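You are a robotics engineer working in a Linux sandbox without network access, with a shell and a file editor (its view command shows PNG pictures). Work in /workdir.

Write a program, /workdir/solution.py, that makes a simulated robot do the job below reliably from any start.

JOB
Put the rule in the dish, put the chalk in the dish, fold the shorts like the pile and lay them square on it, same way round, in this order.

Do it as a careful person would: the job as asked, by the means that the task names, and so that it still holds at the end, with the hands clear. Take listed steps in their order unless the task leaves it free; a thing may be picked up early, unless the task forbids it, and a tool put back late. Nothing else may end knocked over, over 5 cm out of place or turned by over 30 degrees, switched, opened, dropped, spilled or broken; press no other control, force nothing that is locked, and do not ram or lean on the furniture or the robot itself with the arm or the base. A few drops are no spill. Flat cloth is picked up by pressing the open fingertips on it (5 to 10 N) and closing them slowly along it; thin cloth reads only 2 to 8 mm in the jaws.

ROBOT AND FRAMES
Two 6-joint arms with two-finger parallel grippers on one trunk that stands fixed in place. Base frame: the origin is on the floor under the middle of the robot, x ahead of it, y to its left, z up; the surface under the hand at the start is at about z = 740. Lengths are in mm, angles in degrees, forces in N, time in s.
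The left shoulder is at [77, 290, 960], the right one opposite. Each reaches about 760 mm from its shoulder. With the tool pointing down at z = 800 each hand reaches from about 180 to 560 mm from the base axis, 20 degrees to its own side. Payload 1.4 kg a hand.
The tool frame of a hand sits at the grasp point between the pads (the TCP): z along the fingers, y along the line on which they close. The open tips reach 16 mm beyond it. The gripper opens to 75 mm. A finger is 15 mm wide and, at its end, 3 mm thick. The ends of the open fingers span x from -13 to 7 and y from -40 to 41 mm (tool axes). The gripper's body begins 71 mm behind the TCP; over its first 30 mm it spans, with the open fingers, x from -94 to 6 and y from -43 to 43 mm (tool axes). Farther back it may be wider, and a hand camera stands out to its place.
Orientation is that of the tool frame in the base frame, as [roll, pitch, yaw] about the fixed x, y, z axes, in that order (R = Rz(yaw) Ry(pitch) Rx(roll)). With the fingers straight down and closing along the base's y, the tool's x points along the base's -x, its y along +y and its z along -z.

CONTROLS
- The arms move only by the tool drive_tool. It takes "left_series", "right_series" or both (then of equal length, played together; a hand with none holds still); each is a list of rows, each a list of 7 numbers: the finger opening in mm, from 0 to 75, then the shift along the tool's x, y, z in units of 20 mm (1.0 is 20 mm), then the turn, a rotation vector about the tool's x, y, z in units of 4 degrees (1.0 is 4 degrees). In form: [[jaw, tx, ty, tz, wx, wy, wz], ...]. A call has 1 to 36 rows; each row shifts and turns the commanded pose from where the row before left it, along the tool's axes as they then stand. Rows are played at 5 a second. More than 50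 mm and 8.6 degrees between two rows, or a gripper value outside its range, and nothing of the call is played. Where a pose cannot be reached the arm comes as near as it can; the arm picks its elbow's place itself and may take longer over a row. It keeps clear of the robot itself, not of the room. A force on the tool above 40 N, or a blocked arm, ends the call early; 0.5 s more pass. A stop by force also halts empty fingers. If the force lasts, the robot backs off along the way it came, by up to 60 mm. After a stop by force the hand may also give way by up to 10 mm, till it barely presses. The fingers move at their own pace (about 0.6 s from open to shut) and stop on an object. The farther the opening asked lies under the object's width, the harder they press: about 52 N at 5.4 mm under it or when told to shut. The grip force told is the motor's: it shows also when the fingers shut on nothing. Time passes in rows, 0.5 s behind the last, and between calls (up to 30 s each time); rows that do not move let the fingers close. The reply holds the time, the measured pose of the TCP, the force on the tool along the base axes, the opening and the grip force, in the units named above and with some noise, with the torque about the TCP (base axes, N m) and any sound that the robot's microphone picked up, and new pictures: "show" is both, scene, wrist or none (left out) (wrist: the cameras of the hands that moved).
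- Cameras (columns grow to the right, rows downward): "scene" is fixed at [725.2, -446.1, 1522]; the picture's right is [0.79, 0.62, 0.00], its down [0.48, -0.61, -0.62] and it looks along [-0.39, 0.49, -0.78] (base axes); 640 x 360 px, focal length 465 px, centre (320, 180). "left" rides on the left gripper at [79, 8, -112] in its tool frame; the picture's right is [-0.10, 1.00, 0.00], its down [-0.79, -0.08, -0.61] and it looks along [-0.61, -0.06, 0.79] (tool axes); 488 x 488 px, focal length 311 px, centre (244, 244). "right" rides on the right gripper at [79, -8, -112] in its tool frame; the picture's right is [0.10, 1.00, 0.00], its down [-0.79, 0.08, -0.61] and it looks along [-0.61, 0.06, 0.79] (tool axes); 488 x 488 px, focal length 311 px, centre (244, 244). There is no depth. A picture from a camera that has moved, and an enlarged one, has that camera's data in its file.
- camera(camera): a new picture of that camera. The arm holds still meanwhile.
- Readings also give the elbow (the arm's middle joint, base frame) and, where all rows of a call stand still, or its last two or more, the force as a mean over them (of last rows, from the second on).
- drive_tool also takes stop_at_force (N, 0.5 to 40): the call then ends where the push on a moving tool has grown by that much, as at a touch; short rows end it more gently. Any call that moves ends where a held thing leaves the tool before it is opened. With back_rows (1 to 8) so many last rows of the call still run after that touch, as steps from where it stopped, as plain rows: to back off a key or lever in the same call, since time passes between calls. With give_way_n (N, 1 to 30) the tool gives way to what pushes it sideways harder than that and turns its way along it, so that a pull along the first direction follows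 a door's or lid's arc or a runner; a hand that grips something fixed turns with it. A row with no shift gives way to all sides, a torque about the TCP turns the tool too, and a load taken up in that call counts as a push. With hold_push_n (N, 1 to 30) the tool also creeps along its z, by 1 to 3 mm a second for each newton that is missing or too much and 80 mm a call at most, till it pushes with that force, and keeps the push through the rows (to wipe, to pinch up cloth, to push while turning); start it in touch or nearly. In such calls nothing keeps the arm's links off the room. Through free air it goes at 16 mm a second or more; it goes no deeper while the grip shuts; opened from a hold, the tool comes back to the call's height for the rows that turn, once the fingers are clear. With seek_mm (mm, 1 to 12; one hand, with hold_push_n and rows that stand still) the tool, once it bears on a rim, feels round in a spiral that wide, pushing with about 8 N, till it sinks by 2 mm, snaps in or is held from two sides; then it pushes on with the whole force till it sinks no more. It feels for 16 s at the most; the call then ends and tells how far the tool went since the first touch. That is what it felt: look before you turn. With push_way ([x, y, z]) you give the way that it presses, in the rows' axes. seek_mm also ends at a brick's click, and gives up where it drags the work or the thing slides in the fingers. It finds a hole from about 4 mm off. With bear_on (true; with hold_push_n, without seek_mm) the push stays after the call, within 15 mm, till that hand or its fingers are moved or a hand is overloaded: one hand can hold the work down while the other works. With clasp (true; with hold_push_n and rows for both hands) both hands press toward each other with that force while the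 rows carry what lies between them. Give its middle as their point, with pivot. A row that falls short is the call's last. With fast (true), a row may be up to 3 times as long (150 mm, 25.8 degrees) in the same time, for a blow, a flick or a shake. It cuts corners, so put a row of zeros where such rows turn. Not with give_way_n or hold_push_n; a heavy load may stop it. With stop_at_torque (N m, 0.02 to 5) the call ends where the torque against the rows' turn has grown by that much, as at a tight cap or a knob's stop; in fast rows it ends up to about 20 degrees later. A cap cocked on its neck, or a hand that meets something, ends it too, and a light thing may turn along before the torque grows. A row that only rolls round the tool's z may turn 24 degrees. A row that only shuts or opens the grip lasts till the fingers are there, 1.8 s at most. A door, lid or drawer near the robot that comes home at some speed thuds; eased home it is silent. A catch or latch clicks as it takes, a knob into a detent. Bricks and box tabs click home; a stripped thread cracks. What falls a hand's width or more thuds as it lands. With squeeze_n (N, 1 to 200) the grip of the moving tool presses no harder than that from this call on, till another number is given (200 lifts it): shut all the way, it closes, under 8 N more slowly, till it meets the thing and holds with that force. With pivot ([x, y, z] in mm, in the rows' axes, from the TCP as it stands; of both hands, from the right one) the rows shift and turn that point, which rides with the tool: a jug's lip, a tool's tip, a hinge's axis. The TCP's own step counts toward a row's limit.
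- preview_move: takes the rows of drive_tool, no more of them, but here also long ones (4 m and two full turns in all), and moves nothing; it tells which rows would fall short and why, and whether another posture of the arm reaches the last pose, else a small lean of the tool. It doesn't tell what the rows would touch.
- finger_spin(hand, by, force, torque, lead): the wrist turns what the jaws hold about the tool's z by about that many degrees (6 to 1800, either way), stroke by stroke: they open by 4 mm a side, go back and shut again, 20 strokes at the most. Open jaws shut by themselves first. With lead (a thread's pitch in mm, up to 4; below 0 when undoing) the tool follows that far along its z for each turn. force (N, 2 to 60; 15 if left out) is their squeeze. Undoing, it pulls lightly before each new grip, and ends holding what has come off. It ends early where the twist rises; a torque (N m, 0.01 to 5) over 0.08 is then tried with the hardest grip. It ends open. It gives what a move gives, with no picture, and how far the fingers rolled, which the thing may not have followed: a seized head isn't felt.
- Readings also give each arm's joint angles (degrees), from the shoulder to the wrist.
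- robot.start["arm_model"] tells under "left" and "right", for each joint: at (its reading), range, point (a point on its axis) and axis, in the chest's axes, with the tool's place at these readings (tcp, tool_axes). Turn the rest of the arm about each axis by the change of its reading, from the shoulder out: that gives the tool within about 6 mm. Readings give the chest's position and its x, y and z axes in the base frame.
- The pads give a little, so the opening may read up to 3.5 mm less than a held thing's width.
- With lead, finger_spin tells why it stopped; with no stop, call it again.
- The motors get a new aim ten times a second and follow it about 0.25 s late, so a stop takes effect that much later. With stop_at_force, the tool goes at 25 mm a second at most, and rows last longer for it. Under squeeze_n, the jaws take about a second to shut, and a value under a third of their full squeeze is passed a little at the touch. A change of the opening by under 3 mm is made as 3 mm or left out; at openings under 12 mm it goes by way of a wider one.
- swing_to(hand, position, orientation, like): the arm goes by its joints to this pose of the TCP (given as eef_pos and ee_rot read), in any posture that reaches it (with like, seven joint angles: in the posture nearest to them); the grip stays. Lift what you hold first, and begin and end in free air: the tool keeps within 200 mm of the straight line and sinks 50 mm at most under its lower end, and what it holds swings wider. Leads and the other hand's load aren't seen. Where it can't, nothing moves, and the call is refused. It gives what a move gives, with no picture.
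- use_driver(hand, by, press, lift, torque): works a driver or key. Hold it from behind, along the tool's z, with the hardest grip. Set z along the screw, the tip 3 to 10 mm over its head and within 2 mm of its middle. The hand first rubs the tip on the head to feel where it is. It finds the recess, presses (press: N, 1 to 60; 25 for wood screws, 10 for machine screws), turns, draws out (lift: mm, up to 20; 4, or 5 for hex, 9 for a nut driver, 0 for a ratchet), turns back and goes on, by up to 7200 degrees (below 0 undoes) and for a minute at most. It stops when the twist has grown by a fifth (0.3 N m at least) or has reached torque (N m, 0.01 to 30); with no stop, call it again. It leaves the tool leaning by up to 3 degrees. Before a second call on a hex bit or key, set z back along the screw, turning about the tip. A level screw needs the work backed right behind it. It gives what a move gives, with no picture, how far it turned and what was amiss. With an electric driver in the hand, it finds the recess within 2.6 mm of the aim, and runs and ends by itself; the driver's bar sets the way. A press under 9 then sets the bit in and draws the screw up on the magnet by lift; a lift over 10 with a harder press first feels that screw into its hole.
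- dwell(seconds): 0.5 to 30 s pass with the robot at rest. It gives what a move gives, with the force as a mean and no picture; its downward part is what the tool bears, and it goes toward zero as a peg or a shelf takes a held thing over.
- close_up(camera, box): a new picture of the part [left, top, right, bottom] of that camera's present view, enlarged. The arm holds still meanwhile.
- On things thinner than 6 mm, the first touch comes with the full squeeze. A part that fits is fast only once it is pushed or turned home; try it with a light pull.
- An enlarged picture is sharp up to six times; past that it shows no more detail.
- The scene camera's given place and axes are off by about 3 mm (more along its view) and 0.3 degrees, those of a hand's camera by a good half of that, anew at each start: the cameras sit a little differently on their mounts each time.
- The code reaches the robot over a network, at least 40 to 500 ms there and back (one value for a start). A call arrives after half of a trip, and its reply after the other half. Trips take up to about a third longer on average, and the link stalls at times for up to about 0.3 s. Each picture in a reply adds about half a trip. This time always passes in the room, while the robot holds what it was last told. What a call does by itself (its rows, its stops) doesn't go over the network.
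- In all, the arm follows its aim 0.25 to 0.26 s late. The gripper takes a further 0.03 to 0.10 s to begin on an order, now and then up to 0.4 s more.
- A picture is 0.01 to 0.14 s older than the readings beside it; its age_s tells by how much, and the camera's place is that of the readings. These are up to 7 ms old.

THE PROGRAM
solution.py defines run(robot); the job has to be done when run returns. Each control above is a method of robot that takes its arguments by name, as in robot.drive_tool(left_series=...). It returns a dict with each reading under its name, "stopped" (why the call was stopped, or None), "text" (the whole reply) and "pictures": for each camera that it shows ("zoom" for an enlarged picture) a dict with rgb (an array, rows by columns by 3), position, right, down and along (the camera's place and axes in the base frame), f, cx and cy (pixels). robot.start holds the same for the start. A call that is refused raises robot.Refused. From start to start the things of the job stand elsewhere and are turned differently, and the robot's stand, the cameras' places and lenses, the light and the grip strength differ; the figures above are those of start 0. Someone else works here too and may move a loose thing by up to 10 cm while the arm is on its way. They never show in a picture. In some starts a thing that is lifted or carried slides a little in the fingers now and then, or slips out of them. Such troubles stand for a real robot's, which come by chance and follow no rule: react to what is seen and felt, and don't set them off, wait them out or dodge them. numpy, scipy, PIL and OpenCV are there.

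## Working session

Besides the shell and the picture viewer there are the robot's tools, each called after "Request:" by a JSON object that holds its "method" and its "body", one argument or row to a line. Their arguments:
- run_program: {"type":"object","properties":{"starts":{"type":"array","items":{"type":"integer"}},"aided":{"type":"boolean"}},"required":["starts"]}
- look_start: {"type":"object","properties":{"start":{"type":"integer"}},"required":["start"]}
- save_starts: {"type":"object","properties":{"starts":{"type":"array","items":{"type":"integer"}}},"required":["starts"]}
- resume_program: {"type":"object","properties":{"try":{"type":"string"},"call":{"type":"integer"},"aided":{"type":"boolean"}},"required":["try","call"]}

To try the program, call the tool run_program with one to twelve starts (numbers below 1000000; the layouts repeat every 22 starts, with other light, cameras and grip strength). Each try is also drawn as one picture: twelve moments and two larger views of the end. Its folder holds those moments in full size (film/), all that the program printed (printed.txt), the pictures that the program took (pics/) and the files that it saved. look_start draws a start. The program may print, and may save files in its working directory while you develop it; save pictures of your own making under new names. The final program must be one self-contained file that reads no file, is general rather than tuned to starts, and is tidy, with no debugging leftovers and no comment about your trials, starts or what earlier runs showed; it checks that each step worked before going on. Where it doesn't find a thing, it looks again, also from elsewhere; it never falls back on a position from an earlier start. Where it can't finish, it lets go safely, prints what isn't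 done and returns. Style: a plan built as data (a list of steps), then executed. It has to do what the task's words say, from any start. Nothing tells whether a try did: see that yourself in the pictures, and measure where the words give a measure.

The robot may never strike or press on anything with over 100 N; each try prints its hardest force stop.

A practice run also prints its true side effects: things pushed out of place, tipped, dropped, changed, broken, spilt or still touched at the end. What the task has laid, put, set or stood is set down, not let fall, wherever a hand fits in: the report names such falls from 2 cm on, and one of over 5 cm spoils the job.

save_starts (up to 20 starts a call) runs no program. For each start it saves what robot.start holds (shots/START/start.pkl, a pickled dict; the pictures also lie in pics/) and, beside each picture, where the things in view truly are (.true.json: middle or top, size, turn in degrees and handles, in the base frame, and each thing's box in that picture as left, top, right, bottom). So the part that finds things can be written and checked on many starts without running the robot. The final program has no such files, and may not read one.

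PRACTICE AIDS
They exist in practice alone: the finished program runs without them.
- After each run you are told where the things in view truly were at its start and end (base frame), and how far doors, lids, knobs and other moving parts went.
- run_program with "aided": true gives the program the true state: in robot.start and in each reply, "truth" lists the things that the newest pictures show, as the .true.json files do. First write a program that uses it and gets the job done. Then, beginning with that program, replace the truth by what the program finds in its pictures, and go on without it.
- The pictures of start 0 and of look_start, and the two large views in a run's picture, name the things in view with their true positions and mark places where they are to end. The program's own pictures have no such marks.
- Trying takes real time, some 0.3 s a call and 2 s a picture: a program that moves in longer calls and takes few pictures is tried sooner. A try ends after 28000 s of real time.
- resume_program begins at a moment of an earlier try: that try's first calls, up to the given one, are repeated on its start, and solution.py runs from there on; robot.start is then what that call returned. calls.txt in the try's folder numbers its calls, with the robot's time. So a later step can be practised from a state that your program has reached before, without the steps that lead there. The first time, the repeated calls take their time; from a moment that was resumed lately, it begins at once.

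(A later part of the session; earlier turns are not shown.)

```bash
cd /workdir; for s in 18 12 13 0 3; do echo "=== $s"; grep -v "checkpoint\|tow\|  T " runs/037_start$s/my.txt | cut -c1-250 | head -42; done
```

```text
=== 18
TUNE {'bulge': 0.4, 'left': (-6, -5, 0), 'right': (12, -10, 0), 'rr': -30, 'h': 26, 'lift': 120}
survey F(467.2 -105.5 -5.1) None
   track 60 F(467.2 -105.5 -5.1) -> F(466.0 -105.8 -5.2) sd [0.4 0.4 0.1] z 743.9 truth [[-187, 317], [-185, -317], [294, -196], [292, 196], [294, 2]]
   lack [100   0] (np.float64(186.0632233042599), 100) F(466.0 -105.8 -5.2)
   track 78 F(466.0 -105.8 -5.2) -> F(411.6 -94.6 2.1) sd [0.5 0.4 0.1] z 740.6 truth [[-177, 326], [-176, -321], [289, -196], [292, 184], [289, 1]]
   lack [20  0] (np.float64(170.0632233042599), 20) F(411.6 -94.6 2.1)
   track 96 F(411.6 -94.6 2.1) -> F(392.7 -94.1 4.9) sd [0.6 0.4 0.1] z 742.7 truth [[-161, 324], [-176, -318], [291, -197], [296, 184], [291, 0]]
   lack [0 0] (np.float64(186.0632233042599), 0) F(392.7 -94.1 4.9)
make_room F(392.7 -94.1 4.9) None
   track 99 F(392.7 -94.1 4.9) -> F(398.4 -92.2 3.2) sd [1.1 0.7 0.3] z 743.9 truth [[-177, 318], [-172, -325], [291, -189], [285, 192], [285, 7]]
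   track 107 F(398.4 -92.2 3.2) -> F(388.3 -86.9 3.2) sd [3.  2.  0.4] z 743.3 truth [[-143, 324], [-167, -323], [292, -189], [292, 196], [290, 8]]
   track 118 F(450.0 -35.0 3.2) -> F(443.8 -16.7 7.8) sd [3.1 2.8 0.6] z 743.9 truth [[-149, -133], [-254, -264], [238, -229], [267, -119], [269, -32]]
S1 result hem [ 81.4 -68.7] waist [26.  27.7] z [760. 743. 745. 756.] top 776.0
fold_lengthwise F(443.8 -16.7 7.8) None
   track 141 F(443.8 -16.7 7.8) -> F(439.9 -25.9 5.1) sd [1.3 0.6 0.3] z 744.2 truth [[-149, -324], [-234, -259], [260, -227], [285, -198], [290, -30]]
halved [-230.5 -322.1] [298.4  14.8] [np.float64(-11.673107529931986), np.float64(-18.614403897215773), np.float64(-21.91462963624091)]
locate_halved F(439.9 -25.9 5.1) None
   track 154 F(645.0 -463.9 -9.5) -> F(644.1 -462.5 -8.4) sd [1.  0.9 0.2] z 760.9 truth [[-335, 52], [-433, 96], [40, 242], [57, 276], [23, 441]]
measure_pile F(439.9 -25.9 5.1) (F(647.1 -462.9 -7.4), np.float64(274.78404220094615), np.float64(768.8575353545813))
fold_across F(713.9 -1.4 5.1) (F(647.1 -462.9 -7.4), np.float64(274.78404220094615), np.float64(768.8575353545813))
   track 175 F(713.9 -1.4 5.1) -> F(731.1 -7.3 -0.2) sd [2.5 3.2 1.2] z 746.2 truth [[-129, -330], [-148, -266], [-28, -235], [0, -206], [-4, -38]]
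   track 179 F(693.2 -24.9 10.8) -> F(683.7 -28.1 13.5) sd [2.  2.7 0.9] z 748.1 truth [[-148, -331], [-154, -263], [-27, -234], [0, -203], [-5, -36]]
   track 183 F(651.4 -63.8 23.6) -> F(619.7 -86.8 30.7) sd [1.5 2.5 0.7] z 749.6 truth [[-191, -310], [-176, -250], [-32, -237], [-4, -207], [-7, -39]]
   track 187 F(611.1 -108.3 34.7) -> F(591.9 -139.4 39.6) sd [1.6 2.7 0.8] z 749.2 truth [[-183, -253], [-181, -239], [-32, -234], [-3, -205], [-6, -37]]
   track 191 F(591.7 -167.8 40.9) -> F(583.1 -190.5 43.8) sd [1.8 3.  0.8] z 748.5 truth [[-159, -204], [-165, -204], [-31, -236], [-3, -206], [-2, -39]]
   track 195 F(587.2 -233.3 44.4) -> F(604.3 -233.3 41.2) sd [1.7 3.4 0.8] z 748.9 truth [[-161, -199], [-116, -172], [-33, -236], [-1, -207], [-4, -40]]
   track 199 F(627.3 -290.6 31.3) -> F(638.8 -282.9 29.2) sd [2.  3.8 1. ] z 747.6 truth [[-152, -197], [-91, -171], [-32, -233], [4, -206], [-2, -38]]
   track 203 F(658.8 -329.1 16.5) -> F(669.1 -335.6 13.9) sd [3.  4.4 1.4] z 747.8 truth [[-147, -199], [-82, -191], [-33, -228], [3, -201], [0, -37]]
lay_on_pile F(646.8 -459.0 -7.1) (F(647.1 -462.9 -7.4), np.float64(274.78404220094615), np.float64(768.8575353545813))
RESULT pile est [ 1.5 -6.2] -0.4 corners [[-269.0, -304.0], [11.0, -202.0], [10.0, -24.0], [-273.0, -11.0]] own [[-146.0, -200.0], [-46.0, -212.0], [-20.0, -228.0], [11.0, -202.0], [9.0, -33.0]] top 810.0
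   track 219 F(647.1 -462.9 -7.4) -> F(652.3 -483.0 -11.9) sd [2.5 2.4 0.7] z 783.1 truth [[-140, -187], [-39, -190], [-11, -205], [17, -176], [0, -7]]
LAID corners [[-269, -304], [11, -202], [10, -24], [-273, -11]] own [[-146, -200], [-46, -212], [-20, -228], [11, -202], [9, -33]] z [773, 773, 781, 782, 775] top 810.0 | seen [  7.8 -19.3] -4.5 pile [489.0, -597.0, 764.0]
   track 230 F(647.1 -462.9 -7.4) -> F(652.4 -484.7 -11.8) sd [2.4 2.4 0.6] z 783.0 truth [[-140, -185], [-40, -188], [-12, -203], [17, -175], [0, -5]]
STROKE [-170, -130] [20, 0] corners [[-269, -304], [11, -202], [10, -24], [-273, -11]] own [[-146, -200], [-46, -212], [-20, -228], [11, -202], [9, -33]] z [773, 773, 781, 782, 775] top 810.0 | seen [  8.1 -20.9] -4.5 pile [489.0, -597.0, 764.0]
   track 241 F(647.1 -462.9 -7.4) -> F(652.0 -485.8 -12.4) sd [2.4 2.3 0.6] z 783.7 truth [[-139, -185], [-38, -188], [-10, -202], [19, -173], [0, -4]]
STROKE [-170, -130] [-15, -20] corners [[-269, -304], [11, -202], [10, -24], [-273, -11]] own [[-146, -200], [-46, -212], [-20, -228], [11, -202], [9, -33]] z [773, 773, 781, 782, 775] top 810.0 | seen [  7.9 -22.1] -5.0 pile [489.0, -597.0, 764.0]
  ! call 243 stopped in row 2 (right hand): the force on the tool passed its limit at 40 N (the readings are from after the stop); the commanded pose is now the measured one []
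   track 252 F(647.1 -462.9 -7.4) -> F(653.7 -484.8 -12.3) sd [2.4 2.3 0.6] z 782.7 truth [[-140, -186], [-39, -189], [-11, -203], [17, -175], [-2, -6]]
STROKE [-60, -70] [-15, 15] corners [[-269, -304], [11, -202], [10, -24], [-273, -11]] own [[-146, -200], [-46, -212], [-20, -228], [11, -202], [9, -33]] z [773, 773, 781, 782, 775] top 810.0 | seen [  9.4 -20.9] -5.0 pile [489.0, -597.0, 764.0]
=== 12
TUNE {'bulge': 0.4, 'left': (-6, -5, 0), 'right': (12, -10, 0), 'rr': -30, 'h': 26, 'lift': 62}
survey F(365.1 -305.3 -5.0) None
   track 60 F(365.1 -305.3 -5.0) -> F(363.9 -305.2 -4.8) sd [0.4 0.3 0.1] z 746.0 truth [[-182, 318], [-185, -316], [295, -200], [296, 194], [296, -1]]
   lack [ 0.  17.5] (np.float64(212.15173117854738), 0) F(363.9 -305.2 -4.8)
   track 80 F(363.9 -305.2 -4.8) -> F(364.0 -306.5 -4.8) sd [0.3 0.4 0.1] z 743.6 truth [[-181, 315], [-185, -316], [295, -199], [296, 196], [296, 0]]
   lack [ 0. 16.] (np.float64(212.15173117854738), 0) F(364.0 -306.5 -4.8)
  ! call 86 None ["left hand out of reach, approached as far as the arm can: row 3 (row 3: the arm can't take that pose from this posture; short by 1.0 mm and 0.0 degrees)"]
  ! call 88 None ["left hand out of reach, approached as far as the arm can: row 1 (row 1: the arm can't take that pose from this posture; short by 0.0 mm and 0.0 degrees)"]
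   track 100 F(364.0 -306.5 -4.8) -> F(362.3 -311.4 -4.4) sd [0.4 0.5 0.1] z 742.6 truth [[-180, 309], [-186, -310], [295, -197], [295, 198], [297, 3]]
   lack [ 0.  10.4] (np.float64(212.15173117854738), 0) F(362.3 -311.4 -4.4)
   track 122 F(362.3 -311.4 -4.4) -> F(361.8 -308.8 -4.4) sd [0.4 0.5 0.1] z 743.8 truth [[-182, 304], [-185, -312], [295, -199], [296, 196], [298, 1]]
   lack [ 0.  12.9] (np.float64(212.15173117854738), 0) F(361.8 -308.8 -4.4)
   track 144 F(361.8 -308.8 -4.4) -> F(360.7 -308.6 -4.2) sd [0.4 0.5 0.1] z 743.1 truth [[-181, 305], [-185, -312], [296, -200], [298, 195], [299, 0]]
   lack [0.  4.5] (np.float64(212.15173117854738), 0) F(360.7 -308.6 -4.2)
  ! call 150 None ["left hand out of reach, approached as far as the arm can: row 3 (row 3: the arm can't take that pose from this posture; short by 0.0 mm and 0.0 degrees)"]
Traceback (most recent call last):
  File "solution.py", line 1220, in run
    try: body(job)
         ~~~~^^^^^
  File "solution.py", line 1272, in body
    step.action(job, *step.arguments); job.done = k + 1
    ~~~~~~~~~~~^^^^^^^^^^^^^^^^^^^^^^
  File "solution.py", line 901, in make_room
    raise Failed('the hands find no room at the side of the shorts')
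<run_path>.Failed: the hands find no room at the side of the shorts

=== 13
TUNE {'bulge': 0.4, 'left': (-6, -5, 0), 'right': (12, -10, 0), 'rr': -30, 'h': 26, 'lift': 150}
survey F(462.0 -207.5 -5.0) None
   track 62 F(462.0 -207.5 -5.0) -> F(461.2 -206.6 -5.1) sd [0.3 0.3 0.1] z 744.2 truth [[-181, 319], [-181, -316], [298, -197], [297, 197], [299, 2]]
   lack [0 0] (np.float64(168.42555682717102), 0) F(461.2 -206.6 -5.1)
make_room F(461.2 -206.6 -5.1) None
   track 65 F(461.2 -206.6 -5.1) -> F(460.4 -206.8 -5.1) sd [0.8 0.5 0.2] z 744.0 truth [[-180, 319], [-180, -315], [299, -197], [298, 197], [300, 2]]
   track 73 F(460.4 -206.8 -5.1) -> F(453.0 -202.5 -5.3) sd [3.  1.8 0.4] z 743.4 truth [[-140, 318], [-169, -317], [300, -191], [301, 200], [300, 7]]
  ! call 74 None ['right hand out of reach, approached as far as the arm can: row 1 (row 1: the arm would meet the other arm; short by 6.0 mm and 0.0 degrees)']
  ! call 75 None ['right hand out of reach, approached as far as the arm can: row 1 (row 1: the arm would meet the other arm; short by 25.0 mm and 0.0 degrees)']
  ! call 76 None ['right hand out of reach, approached as far as the arm can: row 1 (row 1: the arm would meet the other arm; short by 24.0 mm and 0.0 degrees)']
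  ! call 77 None ["right hand out of reach, approached as far as the arm can: row 1 (row 1: the arm would meet the robot's body; short by 0.0 mm and 0.0 degrees)"]
  ! call 78 None ["right hand out of reach, approached as far as the arm can: row 2 (row 2: the arm would meet the robot's body; short by 0.0 mm and 0.0 degrees)"]
  ! call 80 None ['right hand out of reach, approached as far as the arm can: row 1 (row 1: the arm would meet the other arm; short by 7.0 mm and 0.0 degrees)']
  ! call 81 None ['right hand out of reach, approached as far as the arm can: row 1 (row 1: the arm would meet the other arm; short by 8.0 mm and 1.0 degrees)']
   track 82 F(453.0 -202.5 -5.3) -> F(450.4 -196.9 -5.5) sd [3.  1.7 0.4] z 743.7 truth [[-138, 312], [-164, -323], [304, -195], [303, 196], [303, 3]]
  ! call 83 None ['right hand out of reach, approached as far as the arm can: row 1 (row 1: the arm would meet the other arm; short by 15.0 mm and 0.0 degrees)']
  ! call 84 None ['right hand out of reach, approached as far as the arm can: row 1 (row 1: the arm would meet the other arm; short by 26.0 mm and 0.0 degrees)']
  ! call 85 None ['right hand out of reach, approached as far as the arm can: row 1 (row 1: the arm would meet the other arm; short by 25.0 mm and 0.0 degrees)']
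  ! call 86 None ["right hand out of reach, approached as far as the arm can: row 1 (row 1: the arm would meet the robot's body; short by 0.0 mm and 0.0 degrees)"]
  ! call 87 None ["right hand out of reach, approached as far as the arm can: row 2 (row 2: the arm would meet the robot's body; short by 0.0 mm and 0.0 degrees)"]
  ! call 89 None ['right hand out of reach, approached as far as the arm can: row 1 (row 1: the arm would meet the other arm; short by 19.0 mm and 0.0 degrees)']
  ! call 90 None ['right hand out of reach, approached as far as the arm can: row 1 (row 1: the arm would meet the other arm; short by 11.0 mm and 2.0 degrees)']
   track 91 F(450.4 -196.9 -5.5) -> F(446.8 -195.6 -5.6) sd [2.9 1.7 0.4] z 743.7 truth [[-135, 311], [-160, -325], [308, -195], [306, 196], [306, 3]]
  ! call 92 None ['right hand out of reach, approached as far as the arm can: row 1 (row 1: the arm would meet the other arm; short by 26.0 mm and 1.0 degrees)']
  ! call 93 None ['right hand out of reach, approached as far as the arm can: row 1 (row 1: the arm would meet the other arm; short by 27.0 mm and 0.0 degrees)']
  ! call 94 None ['right hand out of reach, approached as far as the arm can: row 1 (row 1: the arm would meet the other arm; short by 26.0 mm and 0.0 degrees)']
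  ! call 95 None ["right hand out of reach, approached as far as the arm can: row 1 (row 1: the arm would meet the robot's body; short by 0.0 mm and 0.0 degrees)"]
  ! call 96 None ["right hand out of reach, approached as far as the arm can: row 2 (row 2: the arm would meet the robot's body; short by 0.0 mm and 0.0 degrees)"]
  ! call 98 None ['right hand out of reach, approached as far as the arm can: row 1 (row 1: the arm would meet the other arm; short by 24.0 mm and 0.0 degrees)']
  ! call 99 None ['right hand out of reach, approached as far as the arm can: row 1 (row 1: the arm would meet the other arm; short by 13.0 mm and 1.0 degrees)']
   track 100 F(446.8 -195.6 -5.6) -> F(444.8 -194.7 -5.8) sd [2.9 1.7 0.4] z 743.8 truth [[-134, 310], [-156, -326], [311, -195], [308, 196], [309, 3]]
  ! call 101 None ['right hand out of reach, approached as far as the arm can: row 1 (row 1: the arm would meet the other arm; short by 25.0 mm and 1.0 degrees)']
  ! call 102 None ['right hand out of reach, approached as far as the arm can: row 1 (row 1: the arm would meet the other arm; short by 27.0 mm and 0.0 degrees)']
  ! call 103 None ['right hand out of reach, approached as far as the arm can: row 1 (row 1: the arm would meet the other arm; short by 28.0 mm and 0.0 degrees)']
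  ! call 104 None ["right hand out of reach, approached as far as the arm can: row 1 (row 1: the arm would meet the robot's body; short by 0.0 mm and 0.0 degrees)"]
  ! call 105 None ["right hand out of reach, approached as far as the arm can: row 2 (row 2: the arm would meet the robot's body; short by 0.0 mm and 0.0 degrees)"]
  ! call 107 None ['right hand out of reach, approached as far as the arm can: row 1 (row 1: the arm would meet the other arm; short by 21.0 mm and 0.0 degrees)']
   track 109 F(444.8 -194.7 -5.8) -> F(446.1 -195.4 -6.1) sd [2.4 1.6 0.4] z 744.0 truth [[-136, 310], [-157, -326], [310, -193], [306, 198], [307, 5]]
  ! call 110 None ['right hand out of reach, approached as far as the arm can: row 4 (row 4: the arm would meet the other arm; short by 5.0 mm and 0.0 degrees)']
  ! call 111 None ['right hand out of reach, approached as far as the arm can: row 1 (row 1: the arm would meet the other arm; short by 5.0 mm and 0.0 degrees)']
  ! call 112 None ['right hand out of reach, approached as far as the arm can: row 1 (row 1: the arm would meet the other arm; short by 6.0 mm and 0.0 degrees)']
  ! call 113 None ["right hand out of reach, approached as far as the arm can: row 1 (row 1: the arm would meet the robot's body; short by 0.0 mm and 0.0 degrees)"]
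=== 0
TUNE {'bulge': 0.4, 'left': (-6, -5, 0), 'right': (12, -10, 0), 'rr': -30, 'h': 26, 'lift': 62}
survey F(418.2 -257.5 -5.1) None
   track 60 F(418.2 -257.5 -5.1) -> F(416.9 -256.9 -5.1) sd [0.3 0.3 0.1] z 743.8 truth [[-187, 319], [-187, -316], [293, -197], [292, 197], [293, 2]]
   lack [0.  7.5] (np.float64(216.05806054395157), 0) F(416.9 -256.9 -5.1)
   track 77 F(416.9 -256.9 -5.1) -> F(417.3 -259.9 -5.5) sd [0.4 0.5 0.1] z 741.3 truth [[-189, 302], [-185, -315], [293, -193], [287, 202], [292, 7]]
   lack [0. 5.] (np.float64(216.05806054395157), 0) F(417.3 -259.9 -5.5)
   track 95 F(417.3 -259.9 -5.5) -> F(418.0 -256.6 -5.5) sd [0.4 0.5 0.1] z 742.5 truth [[-190, 280], [-185, -319], [293, -196], [286, 199], [292, 4]]
   lack [0.  8.8] (np.float64(216.05806054395157), 0) F(418.0 -256.6 -5.5)
   track 113 F(418.0 -256.6 -5.5) -> F(419.1 -256.5 -5.6) sd [0.4 0.5 0.1] z 742.9 truth [[-188, 261], [-186, -319], [292, -196], [285, 199], [291, 4]]
   lack [0.  9.8] (np.float64(216.05806054395157), 0) F(419.1 -256.5 -5.6)
   track 133 F(419.1 -256.5 -5.6) -> F(418.6 -256.2 -5.4) sd [0.5 0.5 0.1] z 742.9 truth [[-183, 240], [-186, -319], [292, -197], [286, 198], [291, 3]]
   lack [0.  9.5] (np.float64(216.05806054395157), 0) F(418.6 -256.2 -5.4)
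Traceback (most recent call last):
  File "solution.py", line 1220, in run
    try: body(job)
         ~~~~^^^^^
  File "solution.py", line 1272, in body
    step.action(job, *step.arguments); job.done = k + 1
    ~~~~~~~~~~~^^^^^^^^^^^^^^^^^^^^^^
  File "solution.py", line 901, in make_room
    raise Failed('the hands find no room at the side of the shorts')
<run_path>.Failed: the hands find no room at the side of the shorts

=== 3
TUNE {'bulge': 0.4, 'left': (-6, -5, 0), 'right': (12, -10, 0), 'rr': -30, 'h': 26, 'lift': 150}
survey F(365.9 -310.5 -5.1) None
   track 60 F(365.9 -310.5 -5.1) -> F(364.8 -309.8 -4.9) sd [0.3 0.3 0.1] z 745.6 truth [[-184, 322], [-186, -312], [294, -195], [294, 199], [295, 4]]
   lack [0 0] (np.float64(216.83745291937544), 0) F(364.8 -309.8 -4.9)
make_room F(364.8 -309.8 -4.9) None
   track 63 F(364.8 -309.8 -4.9) -> F(363.8 -310.2 -4.9) sd [0.8 0.5 0.2] z 744.1 truth [[-183, 323], [-185, -312], [295, -194], [295, 199], [296, 5]]
   track 71 F(363.8 -310.2 -4.9) -> F(358.3 -304.8 -5.1) sd [1.8 1.5 0.4] z 743.7 truth [[-154, 312], [-175, -315], [295, -191], [296, 201], [295, 7]]
   track 82 F(450.0 -35.0 -5.1) -> F(444.5 -14.1 -2.8) sd [1.8 2.3 0.4] z 743.9 truth [[-156, -144], [-182, -312], [298, -197], [287, -110], [299, -2]]
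  ! call 86 None ['left hand out of reach, approached as far as the arm can: row 1 (row 1: the arm would meet the other arm; short by 4.0 mm and 0.0 degrees)']
S1 result hem [20.3 -6. ] waist [-3.  -0.1] z [761. 742. 744. 763.] top 769.0
fold_lengthwise F(444.5 -14.1 -2.8) None
   track 104 F(444.5 -14.1 -2.8) -> F(445.7 -16.5 -2.9) sd [0.9 0.5 0.2] z 744.9 truth [[-166, -313], [-186, -307], [296, -196], [293, -196], [297, -5]]
halved [-187.  -318.2] [304.2 -10. ] [np.float64(-15.463629869145933), np.float64(-13.844619727640076), np.float64(-11.422960388531976)]
locate_halved F(445.7 -16.5 -2.9) None
Traceback (most recent call last):
  File "solution.py", line 1220, in run
    try: body(job)
         ~~~~^^^^^
  File "solution.py", line 1272, in body
    step.action(job, *step.arguments); job.done = k + 1
    ~~~~~~~~~~~^^^^^^^^^^^^^^^^^^^^^^
  File "solution.py", line 1040, in measure_pile
    raise Failed('the pile is turned too far for the shorts to be laid on it the same way round')
<run_path>.Failed: the pile is turned too far for the shorts to be laid on it the same way round
```

```bash
cd /workdir; for s in 15 46 33 18; do echo "=== $s"; grep  "TUNE\|S1 r\|halved \[\|LAID\|STROKE\|RESULT\| ! " runs/037_start$s/my.txt | cut -c1-290 ; done; python3 dev/towdata.py runs/037_start{15,46,33,18} | cut -c1-200
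```

```text
=== 15
TUNE {'bulge': 0.4, 'left': (-6, -5, 0), 'right': (12, -10, 0), 'rr': -30, 'h': 26, 'lift': 120}
S1 result hem [19.3 -6.2] waist [-6.9 -2.3] z [757. 742. 744. 765.] top 766.0
halved [-187.9 -323.3] [299.2  -4.5] [np.float64(-12.453323942744216), np.float64(-10.12076475874284), np.float64(-6.527764054517517)]
RESULT pile est [ 0.7 -5.9] -0.3 corners [[-281.0, -276.0], [4.0, -192.0], [11.0, 10.0], [-274.0, 4.0]] own [[-113.0, -279.0], [-90.0, -277.0], [16.0, -171.0], [4.0, -192.0], [11.0, 3.0]] top 804.0
LAID corners [[-281, -276], [4, -192], [11, 10], [-274, 4]] own [[-113, -279], [-90, -277], [16, -171], [4, -192], [11, 3]] z [774, 776, 771, 786, 794] top 804.0 | seen [ 7.9 13.5] -1.0 pile [430.0, -796.0, 764.0]
STROKE [-170, -130] [20, 0] corners [[-279, -276], [8, -193], [10, 10], [-272, 3]] own [[-113, -279], [-90, -277], [17, -171], [8, -193], [10, 3]] z [774, 776, 770, 782, 796] top 811.0 | seen [12.4 12. ] -1.1 pile [430.0, -796.0, 764.0]
STROKE [-170, -130] [-15, -20] corners [[-280, -277], [7, -203], [9, 2], [-272, -2]] own [[-113, -279], [-90, -277], [15, -174], [7, -203], [8, -8]] z [774, 776, 770, 784, 795] top 816.0 | seen [14.   7.1] -1.5 pile [430.0, -796.0, 764.0]
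STROKE [-60, -70] [-15, 15] corners [[-280, -277], [4, -197], [8, 2], [-274, 0]] own [[-113, -279], [-90, -277], [15, -174], [3, -197], [6, -5]] z [774, 776, 771, 787, 797] top 811.0 | seen [9.  7.3] -1.7 pile [430.0, -796.0, 764.0]
=== 46
TUNE {'bulge': 0.4, 'left': (-6, -5, 0), 'right': (12, -10, 0), 'rr': -30, 'h': 26, 'lift': 90}
  ! call 87 None ['left hand out of reach, approached as far as the arm can: row 1 (row 1: the arm would meet the other arm; short by 13.0 mm and 0.0 degrees)', 'right hand out of reach, approached as far as the arm can: row 1 (row 1: the arm would meet the other arm; short by 8.0 mm and 0
  ! call 90 None ['left hand out of reach, approached as far as the arm can: row 6 (row 6: the arm is stretched; short by 6.0 mm and 0.0 degrees)']
S1 result hem [22.9  2.5] waist [-3.4  6.8] z [767. 742. 744. 765.] top 767.0
halved [-186.5 -317.4] [303.5  -0.7] [np.float64(-10.243930522832699), np.float64(-6.3265419735765445), np.float64(-3.375221158024159)]
RESULT pile est [-2.  -6.6] -0.4 corners [[-273.0, -285.0], [-89.0, -291.0], [0.0, 8.0], [-288.0, -16.0]] own [[-112.0, -231.0], [-89.0, -291.0], [13.0, -179.0], [0.0, -183.0], [-1.0, 8.0]] top 800.0
LAID corners [[-273, -285], [-89, -291], [0, 8], [-288, -16]] own [[-112, -231], [-89, -291], [13, -179], [0, -183], [-1, 8]] z [773, 774, 773, 794, 791] top 800.0 | seen [-6.1 12.8] 3.3 pile [474.0, -754.0, 764.0]
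STROKE [-170, -130] [20, 0] corners [[-272, -285], [-89, -291], [0, 8], [-279, -13]] own [[-112, -231], [-89, -291], [14, -179], [5, -185], [-1, 8]] z [773, 774, 772, 793, 790] top 803.0 | seen [-1.5 11.1] 2.8 pile [474.0, -754.0, 764.0]
STROKE [-170, -130] [-15, -20] corners [[-271, -288], [6, -195], [-3, 2], [-281, -20]] own [[-112, -231], [-88, -291], [11, -181], [6, -195], [-4, -2]] z [773, 774, 772, 789, 793] top 806.0 | seen [-3.8  3.4] 3.2 pile [474.0, -754.0, 764.0]
STROKE [-60, -70] [-15, 15] corners [[-271, -288], [-88, -291], [-5, 5], [-285, -20]] own [[-112, -231], [-88, -291], [11, -180], [3, -186], [-7, 4]] z [773, 774, 773, 795, 792] top 802.0 | seen [-12.    6.6] 3.8 pile [474.0, -754.0, 764.0]
=== 33
TUNE {'bulge': 0.4, 'left': (-6, -5, 0), 'right': (12, -10, 0), 'rr': -30, 'h': 26, 'lift': 90}
S1 result hem [7.4 6.7] waist [-3.6  6.7] z [761. 742. 744. 765.] top 767.0
halved [-188.2 -315.3] [300.   -2.3] [np.float64(-11.830503984442652), np.float64(-6.559921610361811), np.float64(-4.334195966854674)]
RESULT pile est [ -8.2 -13.2] -0.4 corners [[-268.0, -276.0], [-87.0, -314.0], [13.0, -4.0], [-257.0, -4.0]] own [[-96.0, -281.0], [-87.0, -314.0], [14.0, -194.0], [6.0, -197.0], [13.0, -4.0]] top 808.0
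LAID corners [[-268, -276], [-87, -314], [13, -4], [-257, -4]] own [[-96, -281], [-87, -314], [14, -194], [6, -197], [13, -4]] z [773, 773, 771, 792, 787] top 808.0 | seen [9. 0.] -0.3 pile [383.0, -818.0, 764.0]
  ! call 194 None ["right hand out of reach, approached as far as the arm can: row 12 (row 12: the arm can't take that pose from this posture; short by 5.0 mm and 7.0 degrees)"]
  ! call 203 None ["right hand out of reach, approached as far as the arm can: row 6 (row 6: the arm can't take that pose from this posture; short by 14.0 mm and 0.0 degrees)"]
STROKE [-170, -130] [20, 0] corners [[-268, -276], [-87, -314], [13, -4], [-257, -4]] own [[-96, -281], [-87, -314], [14, -194], [6, -197], [13, -4]] z [773, 773, 771, 792, 787] top 808.0 | seen [10.7  0. ] -0.3 pile [383.0, -818.0, 764.0]
STROKE [-170, -130] [-15, -20] corners [[-267, -276], [-87, -314], [13, -4], [-257, -3]] own [[-96, -281], [-87, -314], [14, -194], [6, -197], [13, -4]] z [773, 773, 771, 792, 787] top 808.0 | seen [10.7  0. ] -0.3 pile [383.0, -818.0, 764.0]
  ! call 224 stopped in row 1 (right hand): the force on the tool passed its limit at 40 N (the readings are from after the stop); the commanded pose is now the measured one []
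=== 18
TUNE {'bulge': 0.4, 'left': (-6, -5, 0), 'right': (12, -10, 0), 'rr': -30, 'h': 26, 'lift': 120}
S1 result hem [ 81.4 -68.7] waist [26.  27.7] z [760. 743. 745. 756.] top 776.0
halved [-230.5 -322.1] [298.4  14.8] [np.float64(-11.673107529931986), np.float64(-18.614403897215773), np.float64(-21.91462963624091)]
RESULT pile est [ 1.5 -6.2] -0.4 corners [[-269.0, -304.0], [11.0, -202.0], [10.0, -24.0], [-273.0, -11.0]] own [[-146.0, -200.0], [-46.0, -212.0], [-20.0, -228.0], [11.0, -202.0], [9.0, -33.0]] top 810.0
LAID corners [[-269, -304], [11, -202], [10, -24], [-273, -11]] own [[-146, -200], [-46, -212], [-20, -228], [11, -202], [9, -33]] z [773, 773, 781, 782, 775] top 810.0 | seen [  7.8 -19.3] -4.5 pile [489.0, -597.0, 764.0]
STROKE [-170, -130] [20, 0] corners [[-269, -304], [11, -202], [10, -24], [-273, -11]] own [[-146, -200], [-46, -212], [-20, -228], [11, -202], [9, -33]] z [773, 773, 781, 782, 775] top 810.0 | seen [  8.1 -20.9] -4.5 pile [489.0, -597.0, 764.0]
STROKE [-170, -130] [-15, -20] corners [[-269, -304], [11, -202], [10, -24], [-273, -11]] own [[-146, -200], [-46, -212], [-20, -228], [11, -202], [9, -33]] z [773, 773, 781, 782, 775] top 810.0 | seen [  7.9 -22.1] -5.0 pile [489.0, -597.0, 764.0]
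  ! call 243 stopped in row 2 (right hand): the force on the tool passed its limit at 40 N (the readings are from after the stop); the commanded pose is now the measured one []
STROKE [-60, -70] [-15, 15] corners [[-269, -304], [11, -202], [10, -24], [-273, -11]] own [[-146, -200], [-46, -212], [-20, -228], [11, -202], [9, -33]] z [773, 773, 781, 782, 775] top 810.0 | seen [  9.4 -20.9] -5.0 pile [489.0, -597.0, 764.0]
runs/037_start15 F(566.2 -635.1 1.0)
135 tip [-101.  361.] 760 neck [168. 580.] 758.0 ang -1.9 grip [-261. -228.] cor [[-3, -194], [1, 2], [-281, -1], [-285, -272]] hems [[-142, -296], [-108, -280]]
139 tip [-100.  310.] 764 neck [141. 573.] 761.0 ang 7.0 grip [-271. -231.] cor [[-294, -274], [-6, -194], [1, 4], [-287, 0]] hems [[-142, -292], [-106, -278]]
143 tip [-92. 241.] 765 neck [ 98. 542.] 761.0 ang 17.4 grip [-272. -231.] cor [[-294, -272], [-7, -194], [1, 5], [-287, 1]] hems [[-142, -292], [-107, -276]]
147 tip [-80. 174.] 769 neck [ 65. 500.] 761.0 ang 26.0 grip [-273. -229.] cor [[-295, -271], [-7, -194], [1, 4], [-287, 0]] hems [[-143, -294], [-108, -278]]
151 tip [-70. 115.] 803 neck [ 37. 443.] 761.0 ang 32.3 grip [-265. -220.] cor [[-288, -260], [-7, -194], [1, 4], [-285, 3]] hems [[-151, -296], [-111, -280]]
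155 tip [-61.  47.] 843 neck [  6. 360.] 761.0 ang 38.6 grip [-248. -203.] cor [[-274, -240], [-6, -195], [1, 4], [-286, 1]] hems [[-188, -298], [-127, -282]]
159 tip [-65. -15.] 847 neck [ -6. 302.] 761.0 ang 40.2 grip [-250. -205.] cor [[-275, -244], [-7, -195], [0, 4], [-286, 1]] hems [[-183, -296], [-129, -283]]
163 tip [-74. -76.] 849 neck [ -1. 238.] 761.0 ang 37.7 grip [-250. -204.] cor [[-275, -239], [-6, -194], [1, 4], [-286, 0]] hems [[-167, -280], [-133, -279]]
167 tip [ -89. -132.] 847 neck [ 27. 180.] 761.0 ang 28.4 grip [-250. -219.] cor [[-269, -256], [-6, -195], [0, 4], [-286, -7]] hems [[-154, -282], [-123, -276]]
171 tip [-129. -174.] 820 neck [ 49. 123.] 760.0 ang 17.1 grip [-258. -232.] cor [[-274, -270], [-4, -196], [0, 4], [-283, -9]] hems [[-125, -286], [-106, -281]]
175 tip [-193. -181.] 813 neck [60. 66.] 755.0 ang 2.2 grip [-262. -238.] cor [[-277, -279], [-2, -196], [-1, 4], [-287, -21]] hems [[-118, -288], [-95, -284]]
176 tip [-230. -198.] 810 neck [41. 33.] 759.0 ang -1.3 grip [-266. -238.] cor [[-279, -280], [-1, -196], [-2, 5], [-285, -8]] hems [[-120, -286], [-96, -284]]
177 tip [-259. -225.] 794 neck [17.  8.] 791.0 ang 0.6 grip [-279. -229.] cor [[-294, -270], [-11, -195], [0, 6], [-286, 6]] hems [[-130, -277], [-107, -277]]
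178 tip [-259. -226.] 794 neck [16.  7.] 792.0 ang 1.0 grip [-279. -228.] cor [[-294, -268], [-12, -195], [0, 7], [-286, 8]] hems [[-131, -277], [-108, -276]]
179 tip [-262. -231.] 796 neck [10.  3.] 794.0 ang 2.0 grip [-280. -225.] cor [[-296, -265], [-12, -195], [1, 7], [-284, 11]] hems [[-132, -277], [-109, -277]]
runs/037_start46 F(592.6 -579.7 7.0)
137 tip [-97. 316.] 759 neck [206. 495.] 752.0 ang -12.9 grip [-255. -242.] cor [[0, -194], [0, 0], [-271, -5], [-274, -278]] hems [[-136, -299], [-107, -298]]
141 tip [-98. 246.] 765 neck [167. 491.] 755.0 ang 0.2 grip [-267. -245.] cor [[-287, -277], [0, -192], [0, 0], [-277, -3]] hems [[-140, -293], [-112, -295]]
145 tip [-92. 178.] 767 neck [127. 466.] 755.0 ang 10.6 grip [-268. -243.] cor [[-289, -276], [0, -192], [0, 0], [-277, -3]] hems [[-138, -292], [-111, -295]]
149 tip [-82. 117.] 790 neck [ 94. 429.] 755.0 ang 18.4 grip [-266. -241.] cor [[-286, -273], [0, -191], [0, 0], [-277, -1]] hems [[-136, -287], [-112, -295]]
153 tip [-72.  47.] 817 neck [ 65. 368.] 755.0 ang 24.4 grip [-257. -236.] cor [[-277, -268], [0, -192], [0, 0], [-279, -6]] hems [[-144, -289], [-120, -302]]
157 tip [-70. -24.] 822 neck [ 41. 304.] 755.0 ang 29.5 grip [-258. -230.] cor [[-276, -262], [0, -192], [0, 0], [-279, -6]] hems [[-146, -273], [-116, -296]]
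161 tip [-81. -81.] 816 neck [ 36. 252.] 755.0 ang 28.4 grip [-262. -237.] cor [[-278, -267], [0, -191], [0, 0], [-278, -6]] hems [[-144, -267], [-110, -293]]
165 tip [-103. -142.] 819 neck [ 40. 182.] 755.0 ang 23.5 grip [-260. -241.] cor [[-277, -268], [0, -191], [0, 0], [-277, -8]] hems [[-140, -239], [-109, -288]]
169 tip [-144. -181.] 806 neck [ 39. 124.] 753.0 ang 15.8 grip [-259. -243.] cor [[-276, -269], [0, -193], [0, 0], [-283, -17]] hems [[-112, -236], [-98, -290]]
173 tip [-200. -203.] 799 neck [42. 69.] 750.0 ang 5.1 grip [-266. -249.] cor [[-281, -277], [-94, -292], [0, 0], [-286, -15]] hems [[-116, -235], [-94, -292]]
174 tip [-237. -198.] 793 neck [41. 38.] 754.0 ang -3.0 grip [-265. -251.] cor [[-279, -278], [-94, -293], [0, 0], [-285, -17]] hems [[-116, -236], [-94, -293]]
175 tip [-256. -212.] 799 neck [27. 22.] 777.0 ang -2.1 grip [-274. -244.] cor [[-291, -270], [-106, -291], [0, 0], [-289, -7]] hems [[-125, -234], [-106, -291]]
176 tip [-251. -248.] 791 neck [ 2. 15.] 791.0 ang 4.8 grip [-275. -241.] cor [[-293, -266], [-106, -289], [0, 1], [-286, -2]] hems [[-127, -229], [-106, -289]]
177 tip [-251. -249.] 790 neck [ 2. 15.] 791.0 ang 4.8 grip [-274. -241.] cor [[-293, -266], [-106, -289], [0, 1], [-286, -2]] hems [[-127, -229], [-106, -289]]
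178 tip [-257. -250.] 796 neck [-0. 10.] 791.0 ang 4.4 grip [-276. -240.] cor [[-293, -264], [-108, -290], [1, 1], [-285, -2]] hems [[-127, -230], [-108, -290]]
179 tip [-260. -251.] 796 neck [-1.  7.] 791.0 ang 4.1 grip [-277. -238.] cor [[-295, -263], [-109, -290], [1, 1], [-288, -2]] hems [[-128, -230], [-109, -290]]
runs/037_start33 F(501.6 -643.7 7.0)
137 tip [ -6. 371.] 762 neck [290. 548.] 750.0 ang -15.3 grip [-239. -249.] cor [[-82, -285], [0, 0], [-267, -10], [-249, -280]] hems [[-120, -302], [-82, -285]]
141 tip [-18. 324.] 761 neck [264. 544.] 753.0 ang -4.9 grip [-262. -243.] cor [[-275, -271], [-95, -304], [0, 0], [-266, -1]] hems [[-136, -302], [-95, -304]]
145 tip [-28. 253.] 764 neck [221. 511.] 753.0 ang 3.1 grip [-263. -244.] cor [[-275, -274], [-93, -304], [0, 0], [-268, -3]] hems [[-134, -303], [-93, -304]]
149 tip [-33. 186.] 766 neck [186. 468.] 753.0 ang 9.9 grip [-264. -240.] cor [[-276, -271], [-94, -305], [0, 0], [-267, -1]] hems [[-134, -302], [-94, -305]]
153 tip [-36. 128.] 782 neck [160. 422.] 753.0 ang 14.0 grip [-261. -239.] cor [[-273, -270], [-96, -308], [0, 0], [-268, -2]] hems [[-133, -303], [-96, -308]]
157 tip [-42.  58.] 810 neck [126. 358.] 753.0 ang 18.5 grip [-254. -231.] cor [[-266, -262], [-107, -312], [0, 0], [-269, 0]] hems [[-138, -305], [-107, -312]]
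161 tip [-56. -11.] 823 neck [ 93. 292.] 753.0 ang 22.1 grip [-252. -225.] cor [[-263, -257], [-114, -313], [0, 0], [-269, 1]] hems [[-142, -307], [-114, -313]]
165 tip [-76. -76.] 823 neck [ 74. 230.] 753.0 ang 22.2 grip [-254. -227.] cor [[-264, -256], [-108, -308], [0, 0], [-271, -2]] hems [[-128, -287], [-108, -308]]
169 tip [-110. -130.] 827 neck [ 79. 159.] 753.0 ang 13.3 grip [-251. -238.] cor [[-260, -260], [-94, -302], [0, 0], [-269, -8]] hems [[-108, -275], [-94, -302]]
173 tip [-159. -164.] 810 neck [81. 96.] 750.0 ang 2.9 grip [-252. -248.] cor [[-262, -269], [-78, -304], [0, 0], [-267, -11]] hems [[-91, -274], [-78, -304]]
177 tip [-217. -182.] 814 neck [56. 43.] 747.0 ang -4.6 grip [-255. -246.] cor [[-265, -267], [-82, -306], [0, 0], [-264, -7]] hems [[-92, -275], [-82, -306]]
178 tip [-245. -189.] 802 neck [47. 20.] 755.0 ang -7.3 grip [-263. -244.] cor [[-269, -266], [-92, -306], [0, 0], [-265, 2]] hems [[-102, -274], [-92, -306]]
179 tip [-249. -230.] 791 neck [24.  6.] 785.0 ang -1.5 grip [-266. -244.] cor [[-272, -266], [-96, -306], [0, 0], [-270, 0]] hems [[-105, -272], [-96, -306]]
180 tip [-249. -233.] 792 neck [22.  5.] 785.0 ang -0.9 grip [-267. -243.] cor [[-273, -266], [-96, -307], [0, 0], [-270, 1]] hems [[-105, -272], [-96, -307]]
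181 tip [-253. -245.] 799 neck [13. -4.] 787.0 ang 0.5 grip [-268. -239.] cor [[-274, -261], [-99, -308], [0, 0], [-270, 1]] hems [[-108, -275], [-99, -308]]
182 tip [-256. -241.] 794 neck [13. -5.] 787.0 ang 0.3 grip [-270. -235.] cor [[-276, -257], [-101, -309], [0, 0], [-270, 2]] hems [[-110, -275], [-101, -309]]
runs/037_start18 F(646.3 -456.6 -7.0)
172 tip [-176.  160.] 761 neck [ 30. 418.] 741.0 ang -0.2 grip [-205. -259.] cor [[-213, -306], [24, -166], [0, 9], [-280, -24]] hems [[-88, -306], [-115, -244]]
176 tip [-151.  104.] 809 neck [ -7. 395.] 741.0 ang 14.2 grip [-211. -246.] cor [[-224, -296], [23, -166], [0, 9], [-280, -21]] hems [[-108, -308], [-123, -242]]
180 tip [-116.   38.] 851 neck [-53. 329.] 741.0 ang 30.3 grip [-202. -219.] cor [[-219, -268], [24, -166], [-1, 9], [-281, -22]] hems [[-148, -293], [-142, -232]]
184 tip [-88. -19.] 853 neck [-70. 278.] 741.0 ang 39.2 grip [-202. -218.] cor [[-218, -268], [24, -166], [0, 9], [-282, -23]] hems [[-147, -237], [-148, -223]]
188 tip [-65. -80.] 852 neck [-68. 230.] 741.0 ang 42.8 grip [-208. -229.] cor [[-227, -273], [24, -167], [0, 9], [-281, -23]] hems [[-131, -187], [-137, -187]]
192 tip [ -47. -136.] 845 neck [-41. 187.] 741.0 ang 39.6 grip [-210. -245.] cor [[-226, -286], [27, -165], [0, 9], [-275, -16]] hems [[-132, -180], [-92, -147]]
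196 tip [ -83. -188.] 812 neck [ -7. 140.] 741.0 ang 27.5 grip [-218. -256.] cor [[-230, -299], [32, -164], [0, 9], [-275, -19]] hems [[-125, -180], [-67, -145]]
200 tip [-138. -210.] 796 neck [21. 89.] 741.0 ang 11.1 grip [-214. -262.] cor [[-223, -304], [31, -162], [2, 10], [-276, -27]] hems [[-118, -184], [-54, -166]]
204 tip [-193. -230.] 790 neck [21. 34.] 742.0 ang 2.3 grip [-224. -256.] cor [[-234, -296], [27, -163], [5, 7], [-270, -14]] hems [[-121, -183], [-27, -180]]
205 tip [-218. -248.] 789 neck [20.  8.] 771.0 ang -1.7 grip [-230. -263.] cor [[-239, -304], [26, -168], [0, 7], [-281, -19]] hems [[-128, -190], [-27, -185]]
206 tip [-255. -252.] 788 neck [ 13. -29.] 774.0 ang -9.1 grip [-230. -263.] cor [[28, -168], [0, 7], [-281, -18], [-239, -304]] hems [[-127, -190], [-27, -187]]
207 tip [-255. -253.] 789 neck [ 13. -29.] 774.0 ang -9.1 grip [-230. -264.] cor [[28, -168], [0, 6], [-282, -20], [-239, -305]] hems [[-127, -191], [-27, -187]]
208 tip [-256. -260.] 794 neck [  9. -33.] 775.0 ang -8.2 grip [-230. -263.] cor [[27, -168], [0, 7], [-282, -19], [-241, -302]] hems [[-129, -188], [-28, -185]]
```

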